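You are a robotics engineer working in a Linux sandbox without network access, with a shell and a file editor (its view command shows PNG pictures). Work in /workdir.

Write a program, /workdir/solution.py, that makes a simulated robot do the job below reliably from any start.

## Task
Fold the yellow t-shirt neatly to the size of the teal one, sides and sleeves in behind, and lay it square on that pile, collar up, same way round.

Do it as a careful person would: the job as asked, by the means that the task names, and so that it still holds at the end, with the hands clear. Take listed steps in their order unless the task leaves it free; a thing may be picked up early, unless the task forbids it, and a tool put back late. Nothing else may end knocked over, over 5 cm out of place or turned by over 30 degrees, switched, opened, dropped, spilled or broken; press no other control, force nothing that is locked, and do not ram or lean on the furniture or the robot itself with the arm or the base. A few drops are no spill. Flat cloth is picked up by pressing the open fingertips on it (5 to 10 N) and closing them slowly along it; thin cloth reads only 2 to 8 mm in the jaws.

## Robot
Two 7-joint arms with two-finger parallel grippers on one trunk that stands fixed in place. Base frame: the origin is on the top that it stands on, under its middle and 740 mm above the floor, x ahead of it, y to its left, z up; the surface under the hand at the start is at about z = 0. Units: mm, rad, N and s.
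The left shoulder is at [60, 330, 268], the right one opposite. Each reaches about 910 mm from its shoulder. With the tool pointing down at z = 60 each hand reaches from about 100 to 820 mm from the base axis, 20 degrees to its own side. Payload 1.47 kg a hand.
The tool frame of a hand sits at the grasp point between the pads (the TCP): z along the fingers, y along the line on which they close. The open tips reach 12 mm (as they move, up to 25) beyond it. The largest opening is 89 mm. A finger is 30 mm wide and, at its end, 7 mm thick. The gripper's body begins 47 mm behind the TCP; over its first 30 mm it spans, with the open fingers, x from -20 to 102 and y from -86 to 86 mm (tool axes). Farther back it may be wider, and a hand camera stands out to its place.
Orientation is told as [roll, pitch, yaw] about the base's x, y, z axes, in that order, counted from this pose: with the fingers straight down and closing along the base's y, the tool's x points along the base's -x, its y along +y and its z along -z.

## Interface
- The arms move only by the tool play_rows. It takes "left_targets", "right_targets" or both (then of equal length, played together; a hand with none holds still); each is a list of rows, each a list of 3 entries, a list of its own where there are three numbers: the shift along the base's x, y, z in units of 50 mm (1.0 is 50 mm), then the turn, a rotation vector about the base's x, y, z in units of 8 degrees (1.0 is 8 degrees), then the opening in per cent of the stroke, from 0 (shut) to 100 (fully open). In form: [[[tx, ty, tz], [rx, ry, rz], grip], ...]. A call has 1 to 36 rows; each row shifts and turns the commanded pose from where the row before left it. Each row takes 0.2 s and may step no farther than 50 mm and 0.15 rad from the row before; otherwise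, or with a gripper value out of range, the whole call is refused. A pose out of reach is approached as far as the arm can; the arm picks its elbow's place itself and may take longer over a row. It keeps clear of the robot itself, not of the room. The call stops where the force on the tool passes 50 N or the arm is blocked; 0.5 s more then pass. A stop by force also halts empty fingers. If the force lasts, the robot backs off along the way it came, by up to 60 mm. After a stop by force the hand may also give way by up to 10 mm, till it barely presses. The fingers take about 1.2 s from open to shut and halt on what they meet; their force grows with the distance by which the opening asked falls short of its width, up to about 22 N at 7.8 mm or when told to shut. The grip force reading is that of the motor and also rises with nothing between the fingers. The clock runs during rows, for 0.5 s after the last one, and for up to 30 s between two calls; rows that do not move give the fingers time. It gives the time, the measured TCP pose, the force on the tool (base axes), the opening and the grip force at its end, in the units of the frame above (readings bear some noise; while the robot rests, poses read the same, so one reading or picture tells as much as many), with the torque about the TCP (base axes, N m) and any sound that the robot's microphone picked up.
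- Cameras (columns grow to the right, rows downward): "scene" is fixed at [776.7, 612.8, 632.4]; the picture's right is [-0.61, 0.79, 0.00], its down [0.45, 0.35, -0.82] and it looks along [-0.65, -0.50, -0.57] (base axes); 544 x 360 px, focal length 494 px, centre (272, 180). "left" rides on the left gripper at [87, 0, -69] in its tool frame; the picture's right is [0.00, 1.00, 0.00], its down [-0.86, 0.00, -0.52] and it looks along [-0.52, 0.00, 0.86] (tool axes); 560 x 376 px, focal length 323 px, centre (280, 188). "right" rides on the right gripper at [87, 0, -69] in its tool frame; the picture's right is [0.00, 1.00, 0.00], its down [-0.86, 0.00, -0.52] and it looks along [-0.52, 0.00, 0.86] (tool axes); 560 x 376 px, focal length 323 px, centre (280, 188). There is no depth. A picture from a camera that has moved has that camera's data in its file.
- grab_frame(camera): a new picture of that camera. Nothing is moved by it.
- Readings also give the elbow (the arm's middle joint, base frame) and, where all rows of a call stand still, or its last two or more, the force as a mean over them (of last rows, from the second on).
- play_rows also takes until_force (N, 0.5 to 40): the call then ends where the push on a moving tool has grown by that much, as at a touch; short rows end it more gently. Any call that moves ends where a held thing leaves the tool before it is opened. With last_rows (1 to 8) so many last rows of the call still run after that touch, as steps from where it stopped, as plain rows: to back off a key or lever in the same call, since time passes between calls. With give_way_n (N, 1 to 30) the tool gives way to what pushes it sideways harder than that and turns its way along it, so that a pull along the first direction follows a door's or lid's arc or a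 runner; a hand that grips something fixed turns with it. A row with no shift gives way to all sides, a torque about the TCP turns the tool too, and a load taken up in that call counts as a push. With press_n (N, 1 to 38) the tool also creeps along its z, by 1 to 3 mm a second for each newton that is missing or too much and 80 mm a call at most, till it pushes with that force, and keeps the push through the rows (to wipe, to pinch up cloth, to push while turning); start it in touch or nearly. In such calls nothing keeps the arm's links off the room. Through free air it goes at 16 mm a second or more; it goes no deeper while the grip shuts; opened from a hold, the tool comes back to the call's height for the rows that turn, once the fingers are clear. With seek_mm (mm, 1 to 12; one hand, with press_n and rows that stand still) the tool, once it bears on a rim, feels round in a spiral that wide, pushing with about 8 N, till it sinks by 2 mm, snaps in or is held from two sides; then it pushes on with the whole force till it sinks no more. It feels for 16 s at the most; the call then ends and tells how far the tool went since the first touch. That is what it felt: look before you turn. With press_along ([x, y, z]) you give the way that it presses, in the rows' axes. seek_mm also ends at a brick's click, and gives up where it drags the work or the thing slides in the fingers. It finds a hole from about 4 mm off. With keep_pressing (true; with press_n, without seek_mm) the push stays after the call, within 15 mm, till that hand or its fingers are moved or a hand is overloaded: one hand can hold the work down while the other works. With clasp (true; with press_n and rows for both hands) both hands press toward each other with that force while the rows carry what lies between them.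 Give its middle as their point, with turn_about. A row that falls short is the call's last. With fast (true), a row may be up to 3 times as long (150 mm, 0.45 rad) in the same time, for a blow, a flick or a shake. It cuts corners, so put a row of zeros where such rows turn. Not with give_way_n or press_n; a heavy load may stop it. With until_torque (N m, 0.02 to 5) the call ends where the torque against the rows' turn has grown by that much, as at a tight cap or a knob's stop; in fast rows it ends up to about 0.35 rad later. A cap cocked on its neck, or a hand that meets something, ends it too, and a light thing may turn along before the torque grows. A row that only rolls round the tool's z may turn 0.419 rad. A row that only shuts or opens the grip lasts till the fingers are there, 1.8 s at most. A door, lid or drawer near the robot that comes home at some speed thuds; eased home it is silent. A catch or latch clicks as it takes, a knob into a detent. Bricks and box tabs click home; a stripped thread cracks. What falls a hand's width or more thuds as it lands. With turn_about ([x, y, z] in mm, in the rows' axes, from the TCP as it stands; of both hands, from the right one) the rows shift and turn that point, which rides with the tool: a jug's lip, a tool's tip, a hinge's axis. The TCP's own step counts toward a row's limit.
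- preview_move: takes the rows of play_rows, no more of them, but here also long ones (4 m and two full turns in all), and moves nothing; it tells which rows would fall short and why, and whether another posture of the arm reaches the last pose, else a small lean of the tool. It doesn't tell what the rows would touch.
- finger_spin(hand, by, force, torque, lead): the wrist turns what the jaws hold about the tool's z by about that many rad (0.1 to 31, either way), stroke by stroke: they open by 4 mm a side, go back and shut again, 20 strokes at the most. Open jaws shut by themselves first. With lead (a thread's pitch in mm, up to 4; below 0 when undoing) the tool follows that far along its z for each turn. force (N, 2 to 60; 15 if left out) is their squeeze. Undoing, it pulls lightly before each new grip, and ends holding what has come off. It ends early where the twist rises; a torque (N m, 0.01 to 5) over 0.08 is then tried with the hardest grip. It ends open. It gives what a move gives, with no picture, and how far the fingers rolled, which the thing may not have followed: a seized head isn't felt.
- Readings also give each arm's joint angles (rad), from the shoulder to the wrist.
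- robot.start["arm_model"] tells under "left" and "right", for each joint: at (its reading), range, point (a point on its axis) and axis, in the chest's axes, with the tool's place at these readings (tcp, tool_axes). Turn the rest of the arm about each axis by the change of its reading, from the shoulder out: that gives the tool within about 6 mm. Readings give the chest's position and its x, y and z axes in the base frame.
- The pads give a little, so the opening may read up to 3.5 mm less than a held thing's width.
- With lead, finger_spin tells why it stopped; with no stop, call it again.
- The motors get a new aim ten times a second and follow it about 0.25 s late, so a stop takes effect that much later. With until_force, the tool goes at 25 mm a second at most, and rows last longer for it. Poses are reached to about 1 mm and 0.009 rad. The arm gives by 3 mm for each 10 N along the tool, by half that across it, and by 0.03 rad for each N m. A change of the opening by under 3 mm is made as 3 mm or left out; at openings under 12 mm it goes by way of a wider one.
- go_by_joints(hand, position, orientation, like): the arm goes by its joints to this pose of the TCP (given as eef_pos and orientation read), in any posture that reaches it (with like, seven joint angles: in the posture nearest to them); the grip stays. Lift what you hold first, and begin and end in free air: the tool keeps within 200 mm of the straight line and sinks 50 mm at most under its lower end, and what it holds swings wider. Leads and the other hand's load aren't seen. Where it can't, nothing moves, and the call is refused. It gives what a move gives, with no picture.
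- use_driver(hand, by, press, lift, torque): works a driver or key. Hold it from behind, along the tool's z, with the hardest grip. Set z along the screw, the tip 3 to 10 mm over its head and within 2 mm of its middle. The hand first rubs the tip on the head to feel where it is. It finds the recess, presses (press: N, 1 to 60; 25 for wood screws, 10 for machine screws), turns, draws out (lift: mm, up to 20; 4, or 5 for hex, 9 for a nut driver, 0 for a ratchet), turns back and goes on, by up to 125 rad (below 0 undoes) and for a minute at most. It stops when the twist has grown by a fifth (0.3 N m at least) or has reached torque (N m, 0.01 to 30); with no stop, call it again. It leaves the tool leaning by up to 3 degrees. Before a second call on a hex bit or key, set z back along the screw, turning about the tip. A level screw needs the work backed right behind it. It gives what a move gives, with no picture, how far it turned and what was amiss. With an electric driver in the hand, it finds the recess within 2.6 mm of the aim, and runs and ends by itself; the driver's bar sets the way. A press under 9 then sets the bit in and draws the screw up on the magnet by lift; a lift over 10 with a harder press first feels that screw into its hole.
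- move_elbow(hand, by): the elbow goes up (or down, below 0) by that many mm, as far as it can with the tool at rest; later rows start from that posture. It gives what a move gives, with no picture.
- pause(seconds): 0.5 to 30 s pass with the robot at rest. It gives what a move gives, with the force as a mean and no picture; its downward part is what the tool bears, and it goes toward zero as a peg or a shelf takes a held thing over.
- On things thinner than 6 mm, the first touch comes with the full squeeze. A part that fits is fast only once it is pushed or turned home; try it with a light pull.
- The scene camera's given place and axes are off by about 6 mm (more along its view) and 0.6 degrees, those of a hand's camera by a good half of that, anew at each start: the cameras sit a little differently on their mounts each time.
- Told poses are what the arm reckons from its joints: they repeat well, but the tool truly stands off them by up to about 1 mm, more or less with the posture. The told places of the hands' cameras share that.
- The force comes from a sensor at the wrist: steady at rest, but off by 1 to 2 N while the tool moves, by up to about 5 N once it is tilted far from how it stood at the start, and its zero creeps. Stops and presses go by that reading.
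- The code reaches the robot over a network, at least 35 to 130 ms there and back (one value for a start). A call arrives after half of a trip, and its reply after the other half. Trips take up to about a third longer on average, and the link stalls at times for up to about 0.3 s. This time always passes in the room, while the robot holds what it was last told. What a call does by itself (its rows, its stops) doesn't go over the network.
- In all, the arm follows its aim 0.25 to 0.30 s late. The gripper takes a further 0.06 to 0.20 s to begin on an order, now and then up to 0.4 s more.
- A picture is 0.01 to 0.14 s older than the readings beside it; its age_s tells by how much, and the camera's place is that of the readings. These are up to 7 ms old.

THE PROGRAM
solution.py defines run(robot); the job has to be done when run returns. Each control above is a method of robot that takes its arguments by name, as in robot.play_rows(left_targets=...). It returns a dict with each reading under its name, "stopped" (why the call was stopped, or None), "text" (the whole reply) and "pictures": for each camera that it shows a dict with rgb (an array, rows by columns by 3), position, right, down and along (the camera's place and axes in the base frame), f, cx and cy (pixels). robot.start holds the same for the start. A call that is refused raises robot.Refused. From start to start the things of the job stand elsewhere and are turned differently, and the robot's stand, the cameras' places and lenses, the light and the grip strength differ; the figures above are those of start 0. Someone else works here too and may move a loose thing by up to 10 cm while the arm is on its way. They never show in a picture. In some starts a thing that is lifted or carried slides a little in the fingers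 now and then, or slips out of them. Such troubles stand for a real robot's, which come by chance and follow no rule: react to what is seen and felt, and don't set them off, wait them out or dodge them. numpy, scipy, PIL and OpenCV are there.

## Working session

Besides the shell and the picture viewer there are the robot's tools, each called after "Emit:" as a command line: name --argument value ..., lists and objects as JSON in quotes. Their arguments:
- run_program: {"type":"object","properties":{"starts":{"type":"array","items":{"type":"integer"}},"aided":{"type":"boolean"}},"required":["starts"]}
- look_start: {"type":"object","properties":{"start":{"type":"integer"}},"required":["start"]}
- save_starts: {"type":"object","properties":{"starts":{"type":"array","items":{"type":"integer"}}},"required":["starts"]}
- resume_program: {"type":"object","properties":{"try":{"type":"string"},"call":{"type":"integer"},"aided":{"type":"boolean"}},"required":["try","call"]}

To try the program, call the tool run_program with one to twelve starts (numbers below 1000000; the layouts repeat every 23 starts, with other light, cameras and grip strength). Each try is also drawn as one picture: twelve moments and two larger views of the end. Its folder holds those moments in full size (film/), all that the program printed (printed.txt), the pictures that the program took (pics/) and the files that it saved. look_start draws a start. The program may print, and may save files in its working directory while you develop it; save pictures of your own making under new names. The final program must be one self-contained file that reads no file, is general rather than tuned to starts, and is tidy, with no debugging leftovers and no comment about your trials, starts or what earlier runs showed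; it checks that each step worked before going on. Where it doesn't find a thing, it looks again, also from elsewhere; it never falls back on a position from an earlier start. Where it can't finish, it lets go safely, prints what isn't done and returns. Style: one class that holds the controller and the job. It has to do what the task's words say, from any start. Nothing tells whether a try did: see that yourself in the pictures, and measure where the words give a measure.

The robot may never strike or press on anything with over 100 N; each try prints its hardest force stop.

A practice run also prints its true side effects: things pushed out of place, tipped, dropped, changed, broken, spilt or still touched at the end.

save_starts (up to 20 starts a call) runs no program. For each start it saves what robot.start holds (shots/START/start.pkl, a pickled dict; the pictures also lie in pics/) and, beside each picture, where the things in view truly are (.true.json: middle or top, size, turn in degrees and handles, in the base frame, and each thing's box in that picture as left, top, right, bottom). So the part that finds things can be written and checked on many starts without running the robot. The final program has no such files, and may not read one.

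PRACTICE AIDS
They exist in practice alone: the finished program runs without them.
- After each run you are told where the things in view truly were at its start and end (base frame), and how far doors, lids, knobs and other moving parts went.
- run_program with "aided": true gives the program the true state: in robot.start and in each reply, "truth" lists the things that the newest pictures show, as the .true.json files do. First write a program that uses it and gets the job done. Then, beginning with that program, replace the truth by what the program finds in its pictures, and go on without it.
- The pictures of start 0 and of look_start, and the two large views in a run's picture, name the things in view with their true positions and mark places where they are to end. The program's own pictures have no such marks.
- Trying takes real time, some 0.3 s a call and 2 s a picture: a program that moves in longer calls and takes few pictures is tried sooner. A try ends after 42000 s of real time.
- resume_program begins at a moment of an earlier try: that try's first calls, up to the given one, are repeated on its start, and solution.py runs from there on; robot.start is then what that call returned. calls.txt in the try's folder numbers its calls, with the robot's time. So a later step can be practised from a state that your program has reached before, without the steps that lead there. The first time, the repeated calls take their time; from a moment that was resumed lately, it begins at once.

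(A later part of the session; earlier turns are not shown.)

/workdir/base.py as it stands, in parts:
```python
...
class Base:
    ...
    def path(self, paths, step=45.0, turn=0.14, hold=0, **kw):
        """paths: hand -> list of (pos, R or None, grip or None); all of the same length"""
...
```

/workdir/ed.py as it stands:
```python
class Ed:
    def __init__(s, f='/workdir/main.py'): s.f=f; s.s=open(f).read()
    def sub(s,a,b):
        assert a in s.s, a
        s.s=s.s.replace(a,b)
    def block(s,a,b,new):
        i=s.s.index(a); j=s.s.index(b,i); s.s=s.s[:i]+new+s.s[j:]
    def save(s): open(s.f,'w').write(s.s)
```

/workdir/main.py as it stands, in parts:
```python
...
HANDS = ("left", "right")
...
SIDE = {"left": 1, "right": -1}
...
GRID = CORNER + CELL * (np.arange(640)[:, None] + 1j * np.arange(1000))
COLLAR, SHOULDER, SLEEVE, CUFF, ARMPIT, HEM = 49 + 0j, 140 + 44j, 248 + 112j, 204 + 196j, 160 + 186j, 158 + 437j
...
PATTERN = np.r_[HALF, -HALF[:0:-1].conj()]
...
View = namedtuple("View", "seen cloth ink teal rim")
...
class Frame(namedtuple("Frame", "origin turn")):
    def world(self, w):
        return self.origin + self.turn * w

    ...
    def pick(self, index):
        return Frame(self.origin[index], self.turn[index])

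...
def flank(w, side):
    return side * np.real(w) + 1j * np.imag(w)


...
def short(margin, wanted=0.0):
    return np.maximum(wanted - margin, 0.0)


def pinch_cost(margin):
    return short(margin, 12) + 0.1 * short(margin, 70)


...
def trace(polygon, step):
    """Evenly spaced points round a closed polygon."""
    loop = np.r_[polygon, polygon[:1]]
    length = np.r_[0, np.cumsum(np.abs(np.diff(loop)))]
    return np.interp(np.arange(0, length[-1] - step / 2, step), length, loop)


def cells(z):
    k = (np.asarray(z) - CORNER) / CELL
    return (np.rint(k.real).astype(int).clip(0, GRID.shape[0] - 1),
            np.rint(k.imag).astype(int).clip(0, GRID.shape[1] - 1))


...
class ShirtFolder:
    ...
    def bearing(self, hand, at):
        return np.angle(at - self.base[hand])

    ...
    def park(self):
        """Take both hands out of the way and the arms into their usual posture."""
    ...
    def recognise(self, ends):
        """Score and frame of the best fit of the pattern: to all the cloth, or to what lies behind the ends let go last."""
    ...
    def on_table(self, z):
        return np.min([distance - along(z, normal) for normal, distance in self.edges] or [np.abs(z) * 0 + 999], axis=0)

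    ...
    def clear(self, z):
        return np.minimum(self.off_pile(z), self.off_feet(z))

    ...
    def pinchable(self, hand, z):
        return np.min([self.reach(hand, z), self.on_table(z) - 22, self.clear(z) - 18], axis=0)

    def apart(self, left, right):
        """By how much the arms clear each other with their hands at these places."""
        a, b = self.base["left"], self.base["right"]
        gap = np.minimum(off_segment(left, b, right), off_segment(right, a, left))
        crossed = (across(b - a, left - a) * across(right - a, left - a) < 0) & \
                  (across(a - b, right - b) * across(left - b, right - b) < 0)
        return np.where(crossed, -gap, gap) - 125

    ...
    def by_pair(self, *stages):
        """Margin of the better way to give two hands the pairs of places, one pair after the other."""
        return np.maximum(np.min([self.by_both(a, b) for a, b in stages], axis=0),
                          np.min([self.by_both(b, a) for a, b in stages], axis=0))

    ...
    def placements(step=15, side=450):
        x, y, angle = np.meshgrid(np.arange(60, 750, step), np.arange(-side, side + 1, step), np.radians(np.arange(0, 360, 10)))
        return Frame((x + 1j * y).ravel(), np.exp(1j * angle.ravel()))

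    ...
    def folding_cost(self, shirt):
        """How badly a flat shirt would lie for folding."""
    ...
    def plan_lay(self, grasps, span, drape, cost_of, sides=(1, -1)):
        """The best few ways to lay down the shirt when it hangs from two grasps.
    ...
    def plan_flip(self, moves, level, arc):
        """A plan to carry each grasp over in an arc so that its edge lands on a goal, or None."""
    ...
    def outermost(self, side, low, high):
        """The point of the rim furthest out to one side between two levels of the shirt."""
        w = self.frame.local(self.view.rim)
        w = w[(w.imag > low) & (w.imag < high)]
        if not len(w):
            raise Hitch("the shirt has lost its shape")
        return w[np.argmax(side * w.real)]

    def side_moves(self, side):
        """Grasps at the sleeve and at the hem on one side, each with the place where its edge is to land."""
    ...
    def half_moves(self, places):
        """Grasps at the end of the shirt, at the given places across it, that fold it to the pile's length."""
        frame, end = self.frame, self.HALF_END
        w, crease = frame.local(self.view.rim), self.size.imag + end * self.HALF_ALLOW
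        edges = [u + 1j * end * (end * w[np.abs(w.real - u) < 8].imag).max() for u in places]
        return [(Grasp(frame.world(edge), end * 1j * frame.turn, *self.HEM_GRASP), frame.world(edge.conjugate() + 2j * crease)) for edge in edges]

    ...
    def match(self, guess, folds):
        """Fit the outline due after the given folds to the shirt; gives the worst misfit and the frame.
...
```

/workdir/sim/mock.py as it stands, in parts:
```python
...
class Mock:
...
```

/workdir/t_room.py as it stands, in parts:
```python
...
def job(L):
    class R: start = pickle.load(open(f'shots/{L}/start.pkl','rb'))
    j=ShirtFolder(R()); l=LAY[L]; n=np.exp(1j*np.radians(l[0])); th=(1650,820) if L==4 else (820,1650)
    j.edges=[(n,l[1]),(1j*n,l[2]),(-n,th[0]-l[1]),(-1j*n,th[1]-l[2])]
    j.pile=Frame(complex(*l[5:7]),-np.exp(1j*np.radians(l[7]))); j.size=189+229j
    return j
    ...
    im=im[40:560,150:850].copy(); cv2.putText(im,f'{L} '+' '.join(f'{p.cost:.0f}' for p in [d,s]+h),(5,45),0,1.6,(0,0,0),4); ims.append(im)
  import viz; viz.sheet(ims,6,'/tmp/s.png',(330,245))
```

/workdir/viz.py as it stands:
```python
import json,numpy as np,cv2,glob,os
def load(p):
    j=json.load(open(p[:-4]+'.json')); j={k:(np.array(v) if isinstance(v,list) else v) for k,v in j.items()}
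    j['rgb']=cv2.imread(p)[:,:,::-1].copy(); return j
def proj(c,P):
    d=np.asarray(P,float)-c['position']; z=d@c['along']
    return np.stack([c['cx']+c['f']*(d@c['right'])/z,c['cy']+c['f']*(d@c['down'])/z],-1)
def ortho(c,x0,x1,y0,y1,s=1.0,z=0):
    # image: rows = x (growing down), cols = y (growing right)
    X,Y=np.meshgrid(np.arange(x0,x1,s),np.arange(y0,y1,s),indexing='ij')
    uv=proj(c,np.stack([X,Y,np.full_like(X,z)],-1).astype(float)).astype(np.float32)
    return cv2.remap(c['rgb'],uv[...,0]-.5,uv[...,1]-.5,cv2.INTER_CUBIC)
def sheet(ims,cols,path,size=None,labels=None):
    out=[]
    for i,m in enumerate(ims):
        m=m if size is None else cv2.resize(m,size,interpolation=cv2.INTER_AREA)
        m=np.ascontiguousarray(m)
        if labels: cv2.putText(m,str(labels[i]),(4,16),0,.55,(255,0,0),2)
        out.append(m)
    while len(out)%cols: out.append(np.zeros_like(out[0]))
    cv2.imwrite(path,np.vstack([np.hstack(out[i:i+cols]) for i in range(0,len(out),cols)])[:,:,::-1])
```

```bash
cd /workdir; cat > t_fold.py <<'E'
import sys; sys.path.insert(0,'/workdir/sim'); sys.path.insert(0,'/workdir')
import mock, pickle, numpy as np, os
exec(open('/workdir/main.py').read())
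def load(run, k):
    s=int(run.split('start')[1]); m=mock.Mock(s,None,flat=(300,0,0,-1)); m.c.step=lambda:None
    j=ShirtFolder(m); d=np.load(f'/workdir/runs/{run}/view{k:02d}.npz')
    j.edges=[(n,x.real) for n,x in d['edges']]; j.pile=j.home=Frame(*d['pile'][:2]); j.size=d['pile'][2]
    j.view=View(d['seen'],d['cloth'],d['ink'],None,d['rim']); j.park()
    return j
if __name__=='__main__':
  for run,k in [('010_start15',8),('010_start15',9),('010_start15',10),('010_start16',6),('010_start16',7),('010_start16',8),('010_start0',13)]:
    j=load(run,k); sc,fr=j.recognise([]); mis,j.frame=j.match(fr,[])
    print(run,k,sc,round(mis),[round(s*j.outermost(s,105,190).real) for s in (1,-1)],'cost',j.folding_cost(j.frame).round(),
      'one',[bool(j.plan_flip([m],13.,.33)) for s in (1,-1) for m in j.side_moves(s)],'two',[bool(j.plan_flip(j.side_moves(s),13.,.33)) for s in (1,-1)],
      'half',bool(j.plan_flip(j.half_moves(np.array([1,-1])*74),20.,.3)))
E
python3 t_fold.py
```

```text
010_start15 8 1088.0 14 [176, 210] cost 62.0 one [True, True, True, True] two [True, True] half False
010_start15 9 1112.0 8 [179, 193] cost 58.0 one [True, True, True, True] two [True, True] half False
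010_start15 10 1160.0 9 [178, 187] cost 59.0 one [True, True, True, True] two [True, True] half False
010_start16 6 1468.0 9 [249, 245] cost 79.0 one [True, True, True, True] two [True, True] half False
010_start16 7 1220.0 9 [192, 235] cost 71.0 one [True, True, True, True] two [True, True] half False
010_start16 8 1136.0 9 [198, 227] cost 82.0 one [True, True, True, True] two [True, True] half False
010_start0 13 1100.0 10 [192, 193] cost 312.0 one [True, True, True, True] two [True, False] half True
```

```bash
cd /workdir; cat > /tmp/a.py <<'E'
exec(open('/workdir/t_fold.py').read().split("if __name__")[0])
for run,k in [('010_start15',8),('010_start16',6)]:
    j=load(run,k); sc,fr=j.recognise([]); mis,j.frame=j.match(fr,[])
    mv=j.half_moves(np.array([1,-1])*74); print([(np.round(g.edge),np.round(goal)) for g,goal in mv])
    pv=j.robot.preview_move
    def p(**k):
        r=pv(**k); print('   ',r['text']); return r
    j.robot.preview_move=p
    hc=j.hands_clear
    j.hands_clear=lambda a,b:(print('   clear',hc(a,b),np.round([a.at,b.at]),np.round(np.degrees([a.yaw,b.yaw])),np.round(np.degrees([a.yaw-j.bearing('left',a.at),b.yaw-j.bearing('right',b.at)]))) if not hc(a,b) else 0, hc(a,b))[1]
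    print(j.plan_flip(mv,20.,.3) is not None)
E
python3 /tmp/a.py
```

```text
[(np.complex128(146+17j), np.complex128(457+278j)), (np.complex128(239-98j), np.complex128(554+166j))]
   clear False [146.+17.j 239.-98.j] [-50. 130.] [25. 78.]
   clear False [146.+17.j 239.-98.j] [-50. -50.] [  25. -102.]
False
[(np.complex128(187+107j), np.complex128(551-85j)), (np.complex128(118-23j), np.complex128(482-216j))]
   clear False [188.+107.j 118. -23.j] [-118.   62.] [-58. -17.]
   clear False [188.+107.j 118. -23.j] [62. 62.] [122. -17.]
False
```

```bash
cd /workdir; cp main.py main_014.py; python3 - <<'E'
from ed import Ed
e=Ed()
e.block('    def folding_cost(self, shirt):','    def plan_lay(', '''    def abreast_cost(self, left, right, slack=0.0):
        """How badly two hands would stand close beside each other, with their cameras turned outwards."""
        yaw = np.angle((left - right) / 1j)
        twists = (np.pi / 2 + SIDE[h] * (yaw - self.bearing(h, z)) for h, z in zip(HANDS, (left, right)))
        return sum(200 * short(2.8 + slack - twist) for twist in twists) + 2 * short(self.apart(left, right), 5)

    def folding_cost(self, shirt):
        """How badly a flat shirt would lie for folding."""
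        rim = [shirt.world(w) for w in trace(PATTERN, 60.0)]
        cost = sum(0.5 * short(self.clear(z), 8) + 0.15 * short(self.on_table(z), 8) for z in rim)
        for side in (1, -1):
            stages = [[shirt.world(flank(w, side)) for w in pair] for pair in ((215 + 120j, 145 + 403j), (-10 + 120j, 50 + 403j))]
            cost += 1.5 * pinch_cost(self.by_pair(*stages))
        line = shirt.turn * np.sign(shirt.turn.imag + 1e-6)
        for v, slack in ((HEM.imag - 15, 0.0), (230, 0.0), (45, 0.2)):
            left, right = (shirt.world(1j * v) + SIDE[h] * 74 * line for h in HANDS)
            cost += self.abreast_cost(left, right, slack) + sum(2 * short(self.pinchable(h, z), 12) for h, z in zip(HANDS, (left, right)))
        return cost

''')
e.save()
E
cat > /tmp/b.py <<'E'
import os; os.chdir('/workdir')
exec(open('t_room.py').read().split("if __name__")[0])
ims=[]
for L in range(23):
    j=job(L); j.home=j.pile; j.pile=Frame(-900+0j,1+0j)
    P=j.placements(); c=j.folding_cost(P); out=[]
    im=np.where(j.on_table(GRID)[...,None]>0,np.uint8([200,170,120]),np.uint8([60,60,60])); im[j.clear(GRID)<0]=(0,120,120); im=np.ascontiguousarray(im)
    def poly(z,c): r,k=cells(z); cv2.polylines(im,[np.c_[k,r].astype(np.int32)],True,c,3)
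    poly(j.home.world(np.array([94+114j,-94+114j,-94-114j,-50j,94-114j])),(0,160,160))
    for sgn,col in ((1,(255,255,0)),(-1,(255,0,0))):
        k=np.where(sgn*(1j*P.turn).real>0,c,1e9).argmin(); f=P.pick(k); out.append(f'{c[k]:.0f} at {f.origin} {np.degrees(np.angle(1j*f.turn)):.0f}')
        poly(f.world(PATTERN),col)
    print(L,out)
    im=im[40:560,150:850].copy(); cv2.putText(im,f'{L} '+' '.join(o.split()[0] for o in out),(5,45),0,1.6,(0,0,0),4); ims.append(im)
import viz; viz.sheet(ims,6,'/tmp/s.png',(330,245))
E
python3 /tmp/b.py
```

```text
0 ['30 at (120+0j) -0', '16 at (585+0j) 180']
1 ['121 at (90+30j) -0', '92 at (555+0j) 180']
2 ['30 at (120+0j) -0', '11 at (615-15j) 180']
3 ['30 at (120+0j) -0', '11 at (615-15j) 180']
4 ['30 at (120+0j) -0', '11 at (615-15j) 180']
5 ['30 at (120+0j) -0', '14 at (600+0j) 180']
6 ['341 at (75+0j) -0', '310 at (525-75j) 170']
7 ['101 at (135+120j) -10', '155 at (600+75j) 180']
8 ['47 at (180+150j) -20', '54 at (570+0j) 180']
9 ['30 at (120+0j) -0', '13 at (615+0j) 180']
10 ['30 at (120+0j) -0', '14 at (600-15j) 180']
11 ['30 at (120+0j) -0', '17 at (585+0j) 180']
12 ['48 at (180+150j) -20', '58 at (570+0j) 180']
13 ['30 at (120+0j) -0', '14 at (600-15j) 180']
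14 ['30 at (120+0j) -0', '11 at (615-15j) 180']
15 ['47 at (180+150j) -20', '54 at (570+0j) 180']
16 ['30 at (120+0j) -0', '14 at (600-15j) 180']
17 ['47 at (180+150j) -20', '54 at (570+0j) 180']
18 ['30 at (120+0j) -0', '11 at (615-15j) 180']
19 ['30 at (120+0j) -0', '11 at (615-15j) 180']
20 ['30 at (120+0j) -0', '11 at (615-15j) 180']
21 ['30 at (120+0j) -0', '13 at (615+0j) 180']
22 ['322 at (75+0j) -0', '291 at (525-75j) 170']
```

View /tmp/s.png

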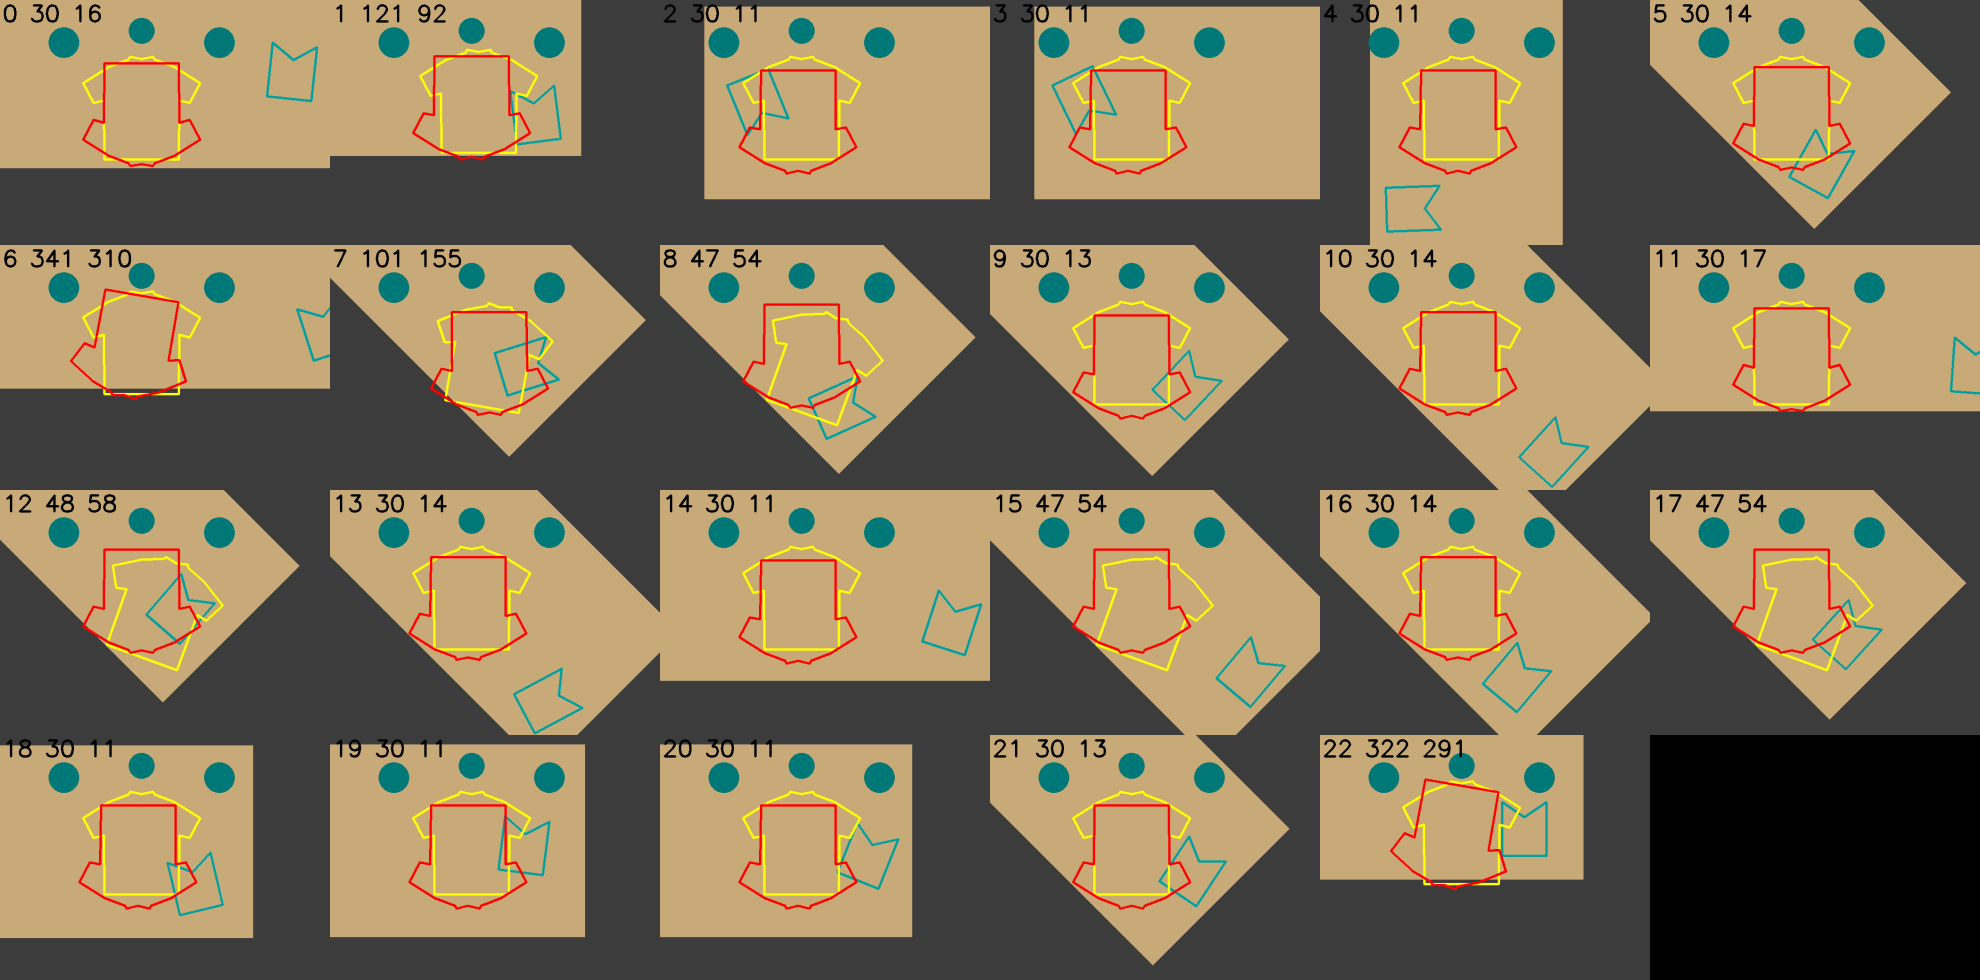

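```bash
cd /workdir; grep -n "abreast_cost" main.py
```

```text
805:    def abreast_cost(self, left, right, slack=0.0):
821:            cost += self.abreast_cost(left, right, slack) + sum(2 * short(self.pinchable(h, z), 12) for h, z in zip(HANDS, (left, right)))
```

```bash
cd /workdir; for d in runs/008_* runs/010_*; do echo -n "$(basename $d): "; grep -h "^  pile" $d/log.txt | awk '{print $2"/"$4}' | uniq | head -14 | tr '\n' ' '; echo; done | cut -c1-260; grep -h "sight" runs/010_*/log.txt | awk '{print $4}' | python3 -c "
import sys,numpy as np
v=np.array([abs(complex(l.strip())) for l in sys.stdin]); print(len(v),np.percentile(v,[50,75,90,97,100]))"; grep -c "not where it was" runs/0{08,10}_*/log.txt | grep -v ":0"
```

```text
008_start0: (189+636j)/84 (190+637j)/85 (189+637j)/85 (190+636j)/84 (190+637j)/84 (191+636j)/85 (190+637j)/84 (189+637j)/85 (190+636j)/84 (190+637j)/85 (190+635j)/84 (190+636j)/84 
008_start10: (763+394j)/49 (764+393j)/48 (764+394j)/50 (764+394j)/49 (764+395j)/50 (764+392j)/48 (764+394j)/50 (764+393j)/48 
008_start11: (397+781j)/86 (396+782j)/87 (396+781j)/86 (396+782j)/86 (396+782j)/87 (396+781j)/87 (396+782j)/87 (396+781j)/86 (397+780j)/86 (396+780j)/86 (396+781j)/86 (396+782j)/86 (396+782j)/87 (396+782j)/86 
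008_start13: (777+328j)/28 (777+328j)/27 (778+328j)/28 (777+327j)/26 (777+328j)/27 (777+327j)/27 (777+328j)/27 (777+327j)/27 (777+328j)/27 (778+328j)/28 
008_start14: (444+635j)/73 (443+637j)/73 (443+636j)/73 (443+637j)/73 (442+636j)/73 (443+637j)/73 (443+636j)/73 (442+636j)/73 (443+637j)/73 (443+636j)/73 (443+637j)/73 (442+637j)/73 
008_start15: (652+503j)/51 (653+503j)/51 (652+503j)/51 (652+502j)/50 (652+503j)/51 (653+502j)/51 (652+502j)/51 (653+504j)/52 (652+502j)/51 (652+503j)/51 (652+502j)/51 (653+503j)/52 (652+502j)/51 (653+501j)/51 
008_start16: (672+233j)/56 (674+234j)/56 (673+234j)/57 (673+234j)/56 (673+234j)/57 (673+234j)/56 (743+225j)/59 (744+225j)/58 (744+226j)/59 (744+225j)/58 (744+225j)/57 (745+227j)/59 (744+225j)/57 
008_start18: (512+231j)/104 (512+232j)/104 (512+231j)/104 (512+232j)/104 (512+231j)/104 (512+231j)/103 (512+231j)/104 
008_start19: (353+223j)/84 (353+224j)/85 (353+224j)/84 (354+223j)/85 (353+223j)/84 (352+227j)/84 (351+227j)/85 (337+241j)/90 (337+242j)/90 (335+242j)/90 (337+241j)/90 (338+240j)/90 
008_start2: (311-186j)/-67 (310-185j)/-68 (310-186j)/-67 (310-185j)/-68 (310-186j)/-67 (309-186j)/-67 (310-185j)/-67 (309-185j)/-68 (310-186j)/-67 (309-186j)/-68 (309-185j)/-68 (309-186j)/-68 (309-185j)/-68 (308-184j)/-68 
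008_start20: (395+279j)/69 (395+280j)/70 (395+279j)/69 (396+279j)/69 (395+279j)/69 (396+279j)/69 (395+280j)/70 (395+278j)/69 (395+279j)/69 (394+279j)/69 (395+279j)/69 (396+280j)/70 (396+279j)/69 
008_start3: (306-201j)/-63 (306-201j)/-62 (305-200j)/-63 (306-201j)/-63 (306-200j)/-63 (306-200j)/-62 (300-185j)/-57 (299-184j)/-57 (272-196j)/-60 (272-195j)/-60 (272-196j)/-60 
010_start0: (190+637j)/85 (189+636j)/84 (190+637j)/84 (190+636j)/84 (190+637j)/85 (190+637j)/84 (190+636j)/84 (190+636j)/85 (189+636j)/84 (190+635j)/84 (190+636j)/85 
010_start10: (763+394j)/49 (764+394j)/49 (764+393j)/48 (764+394j)/49 (763+393j)/49 (764+393j)/48 (764+394j)/50 (764+393j)/48 (764+394j)/50 (764+393j)/48 (764+393j)/49 (764+393j)/48 (764+394j)/49 (764+393j)/48 
010_start13: (776+327j)/27 (778+327j)/27 (777+328j)/27 (778+328j)/28 (777+328j)/27 
010_start14: (444+635j)/73 (443+637j)/73 (443+636j)/73 (443+637j)/73 (443+636j)/73 (443+637j)/73 
010_start15: (652+503j)/51 (653+502j)/51 (652+503j)/52 (652+502j)/51 (652+503j)/51 (652+502j)/51 (652+504j)/52 (652+503j)/51 (653+503j)/51 (653+503j)/52 (652+502j)/51 
010_start16: (672+233j)/56 (673+234j)/57 (673+233j)/56 (673+234j)/56 (673+234j)/57 (672+234j)/57 (673+234j)/56 (673+234j)/57 (672+234j)/56 
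010_start18: (512+231j)/103 (512+232j)/104 (512+231j)/104 (512+231j)/103 (512+231j)/104 (512+231j)/103 (512+231j)/104 
010_start19: (352+222j)/84 (354+223j)/84 (354+224j)/85 (353+223j)/85 (353+223j)/84 (354+223j)/84 (353+223j)/85 (354+223j)/84 (354+222j)/84 (353+224j)/85 (353+223j)/84 (353+222j)/84 (353+223j)/85 (353+224j)/85 
010_start20: (395+279j)/69 (396+279j)/69 (395+279j)/69 (396+279j)/69 (395+279j)/69 
010_start21: (464+260j)/57 (464+262j)/58 (464+260j)/57 (464+262j)/58 (464+261j)/57 (464+260j)/57 (464+261j)/57 (464+260j)/57 (464+261j)/57 
010_start3: (306-201j)/-63 
010_start4: (740-198j)/1 (741-198j)/1 (740-196j)/1 (740-198j)/1 (740-196j)/1 (741-196j)/2 (740-197j)/1 (739-196j)/1 (742-198j)/1 (741-198j)/1 (741-196j)/1 (740-196j)/1 
250 [ 4.47213595  8.         10.25526809 12.42182542 16.1245155 ]
```

```bash
cd /workdir; grep -n "^  pile\|^NOTE\|plan span" runs/008_start16/log.txt | cut -c1-170 | sed -n 10,26p; awk '/pile \(673\+234j\) yaw 56/{c++} c>=2' runs/008_start16/log.txt | sed -n '1,/pile (743/p' | grep -v preview | cut -c1-200 | tail -22; grep -h "truth\|TRUTH" runs/008_start16/log.txt | head -2 | cut -c1-400
```

```text
80:  pile (673+234j) yaw 57 size (177+214j) edges [(-45, np.float64(538.0)), (45, np.float64(874.0)), (135, np.float64(282.0))]
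82:NOTE 5 drawn score=464.99 ends=[(445.55+290j), (365.21-168j)]
97:  pile (673+234j) yaw 57 size (177+214j) edges [(-45, np.float64(538.0)), (45, np.float64(874.0)), (135, np.float64(282.0))]
99:NOTE 6 drawn score=495.67 ends=[(359.96-290j), (400.66+204j)]
101:  plan span 456 cost 5 at (315+105j) way 150 side 1
116:  pile (673+234j) yaw 56 size (177+213j) edges [(-45, np.float64(538.0)), (45, np.float64(874.0)), (135, np.float64(282.0))]
119:NOTE 7 spread score=572.0 hems=[1.0, 0.0] sleeves=[1.0, 1.0] front=1.0 flat=0.0 ends=[(432.5+308.96j), (197.08-98.73j)] at (447-99j) 113
121:  plan span 445 cost 14 at (660+210j) way -10 side -1
137:  pile (743+225j) yaw 59 size (177+215j) edges [(-45, np.float64(538.0)), (45, np.float64(874.0)), (135, np.float64(282.0))]
139:NOTE 8 spread score=776.0 hems=[1.0, 1.0] sleeves=[1.0, 1.0] front=1.0 flat=0.0 ends=[(699.73+435.96j), (619.76-16.71j)] at (788+186j) 169
141:  plan span 282 cost 66 at (570+0j) way -0 side -1
155:  pile (744+225j) yaw 58 size (177+214j) edges [(-45, np.float64(538.0)), (45, np.float64(874.0)), (135, np.float64(282.0))]
158:NOTE 9 spread score=624.0 hems=[1.0, 1.0] sleeves=[0.0, 1.0] front=0.0 flat=0.0 ends=[(569.06+139.5j), (569.65-143.15j)] at (165-22j) 3
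160:  plan span 282 cost 65 at (570+0j) way -0 side -1
174:  pile (744+226j) yaw 59 size (176+215j) edges [(-45, np.float64(538.0)), (45, np.float64(874.0)), (135, np.float64(282.0))]
177:NOTE 10 spread score=576.0 hems=[1.0, 1.0] sleeves=[0.0, 0.0] front=0.0 flat=0.0 ends=[(568.57+141.57j), (568.15-141.05j)] at (173-28j) 2
179:  plan span 282 cost 65 at (570+0j) way -0 side -1
  pile (673+234j) yaw 56 size (177+213j) edges [(-45, np.float64(538.0)), (45, np.float64(874.0)), (135, np.float64(282.0))]
  #153 [4453|221.0] step/look/fly n=10 L[410, 57, 522] F[0, 0, 0] w88.9/0 R[260, -567, 324] F[0, 0, 0] w88.9/0
  #156 [4464|223.8] step/look/fly n=10 L[379, 338, 523] F[0, 0, 0] w88.9/0 R[259, -568, 324] F[0, 0, 0] w88.9/0
NOTE 7 spread score=572.0 hems=[1.0, 0.0] sleeves=[1.0, 1.0] front=1.0 flat=0.0 ends=[(432.5+308.96j), (197.08-98.73j)] at (447-99j) 113
  truth {'centre': [396.0, 79.0, 6.0], 'corners': [[423.0, 345.0, 11.0], [175.0, -82.0, 8.0], [394.0, -122.0, 4.0], [628.0, 94.0, 9.0]], 'top_z': 36.0, 'own_corners': [[408.0, 333.0, 17.0], [458.0, 10
  plan span 445 cost 14 at (660+210j) way -10 side -1
  #159 [4484|229.5] lay_out/lay_out/take n=19 L[625, 98, 100] F[0, 0, 0] w49.7/0 R[190, -89, 99] F[0, 0, 0] w49.9/0
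  sight left (630+100j) (-6-6j)
  sight right (187-93j) 0j
  #162 [4508|231.6] lay_out/lay_out/take n=2 L[619, 93, 39] F[0, 0, 0] w49.7/0 R[191, -90, 39] F[0, 0, 0] w49.9/0
  #163 [4543|232.6] <genexpr>/lay_out/lay_out/take/pinch n=2 L[619, 92, 31] F[0, 0, 0] w49.7/0 R[190, -90, 33] F[0, 0, 1] w49.9/0
  #164 [4591|233.6] <genexpr>/lay_out/lay_out/take/pinch n=2 L[619, 92, 25] F[0, 0, 3] w49.9/1 R[191, -90, 26] F[0, 0, 1] w49.9/0
  #165 [4637|234.6] <genexpr>/lay_out/lay_out/take/pinch n=2 L[620, 92, 24] F[-1, 0, 8] w50.4/1 R[192, -88, 24] F[2, -1, 6] w50.4/1
  #166 [4752|236.6] <genexpr>/lay_out/lay_out/take/pinch n=7 L[600, 89, 26] F[1, 0, 8] w2.9/28 R[207, -73, 27] F[-1, -1, 9] w2.9/28
  #167 [5093|243.0] <genexpr>/lay_out/lay_out n=25 L[280, 484, 398] F[0, 0, 0] w2.9/28 R[210, 81, 401] F[0, 0, 0] w2.9/28
  #169 [5156|244.9] <genexpr>/lay_out/lay_out n=1 L[287, 513, 399] F[0, -2, 0] w2.9/28 R[206, 52, 401] F[0, 2, 0] w2.9/28
  #171 [5333|249.2] <genexpr>/lay_out/lay_out n=17 L[700, 436, 31] F[0, -2, 2] w2.9/27 R[620, -17, 31] F[0, 2, 1] w2.9/28
  #173 [5397|250.9] lay_out/release/release n=2 L[699, 437, 31] F[0, 0, 0] w29.9/0 R[620, -17, 31] F[0, 0, 0] w29.9/0
  #174 [5432|252.5] lay_out/release/release n=5 L[729, 431, 105] F[0, 0, 0] w29.9/0 R[649, -22, 107] F[0, 0, 0] w29.9/0
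  #177 [5454|258.4] find_pile/find_pile/fly n=22 L[624, 241, 352] F[0, 0, 0] w88.9/0 R[259, -567, 323] F[0, 0, 0] w88.9/0
  #180 [5460|260.1] find_pile/find_pile/fly n=4 L[642, 230, 351] F[0, 0, 0] w88.9/0 R[259, -567, 323] F[0, 0, 0] w88.9/0
  pile (743+225j) yaw 59 size (177+215j) edges [(-45, np.float64(538.0)), (45, np.float64(874.0)), (135, np.float64(282.0))]
  truth {'centre': [521.0, 102.0, 26.0], 'corners': [[498.0, 235.0, 7.0], [428.0, 36.0, 8.0], [588.0, 7.0, 5.0], [618.0, 127.0, 31.0]], 'top_z': 73.0, 'own_corners': [[511.0, 118.0, 1.0], [503.0, 52.0, 1.0], [499.0, 10.0, 5.0], [513.0, 201.0, 1.0]], 'lies_open': 0.24, 'neck': [452.0, 11.0, 1.0]}
  truth {'centre': [400.0, 68.0, 15.0], 'corners': [[274.0, 70.0, 5.0], [343.0, -139.0, 5.0], [457.0, -83.0, 13.0], [440.0, 289.0, 18.0]], 'top_z': 59.0, 'own_corners': [[365.0, -131.0, 8.0], [443.0, -101.0, 2.0], [431.0, 80.0, 40.0], [308.0, 47.0, 25.0]], 'lies_open': 0.42, 'neck': [416.0, 274.0, 20.0]}
```

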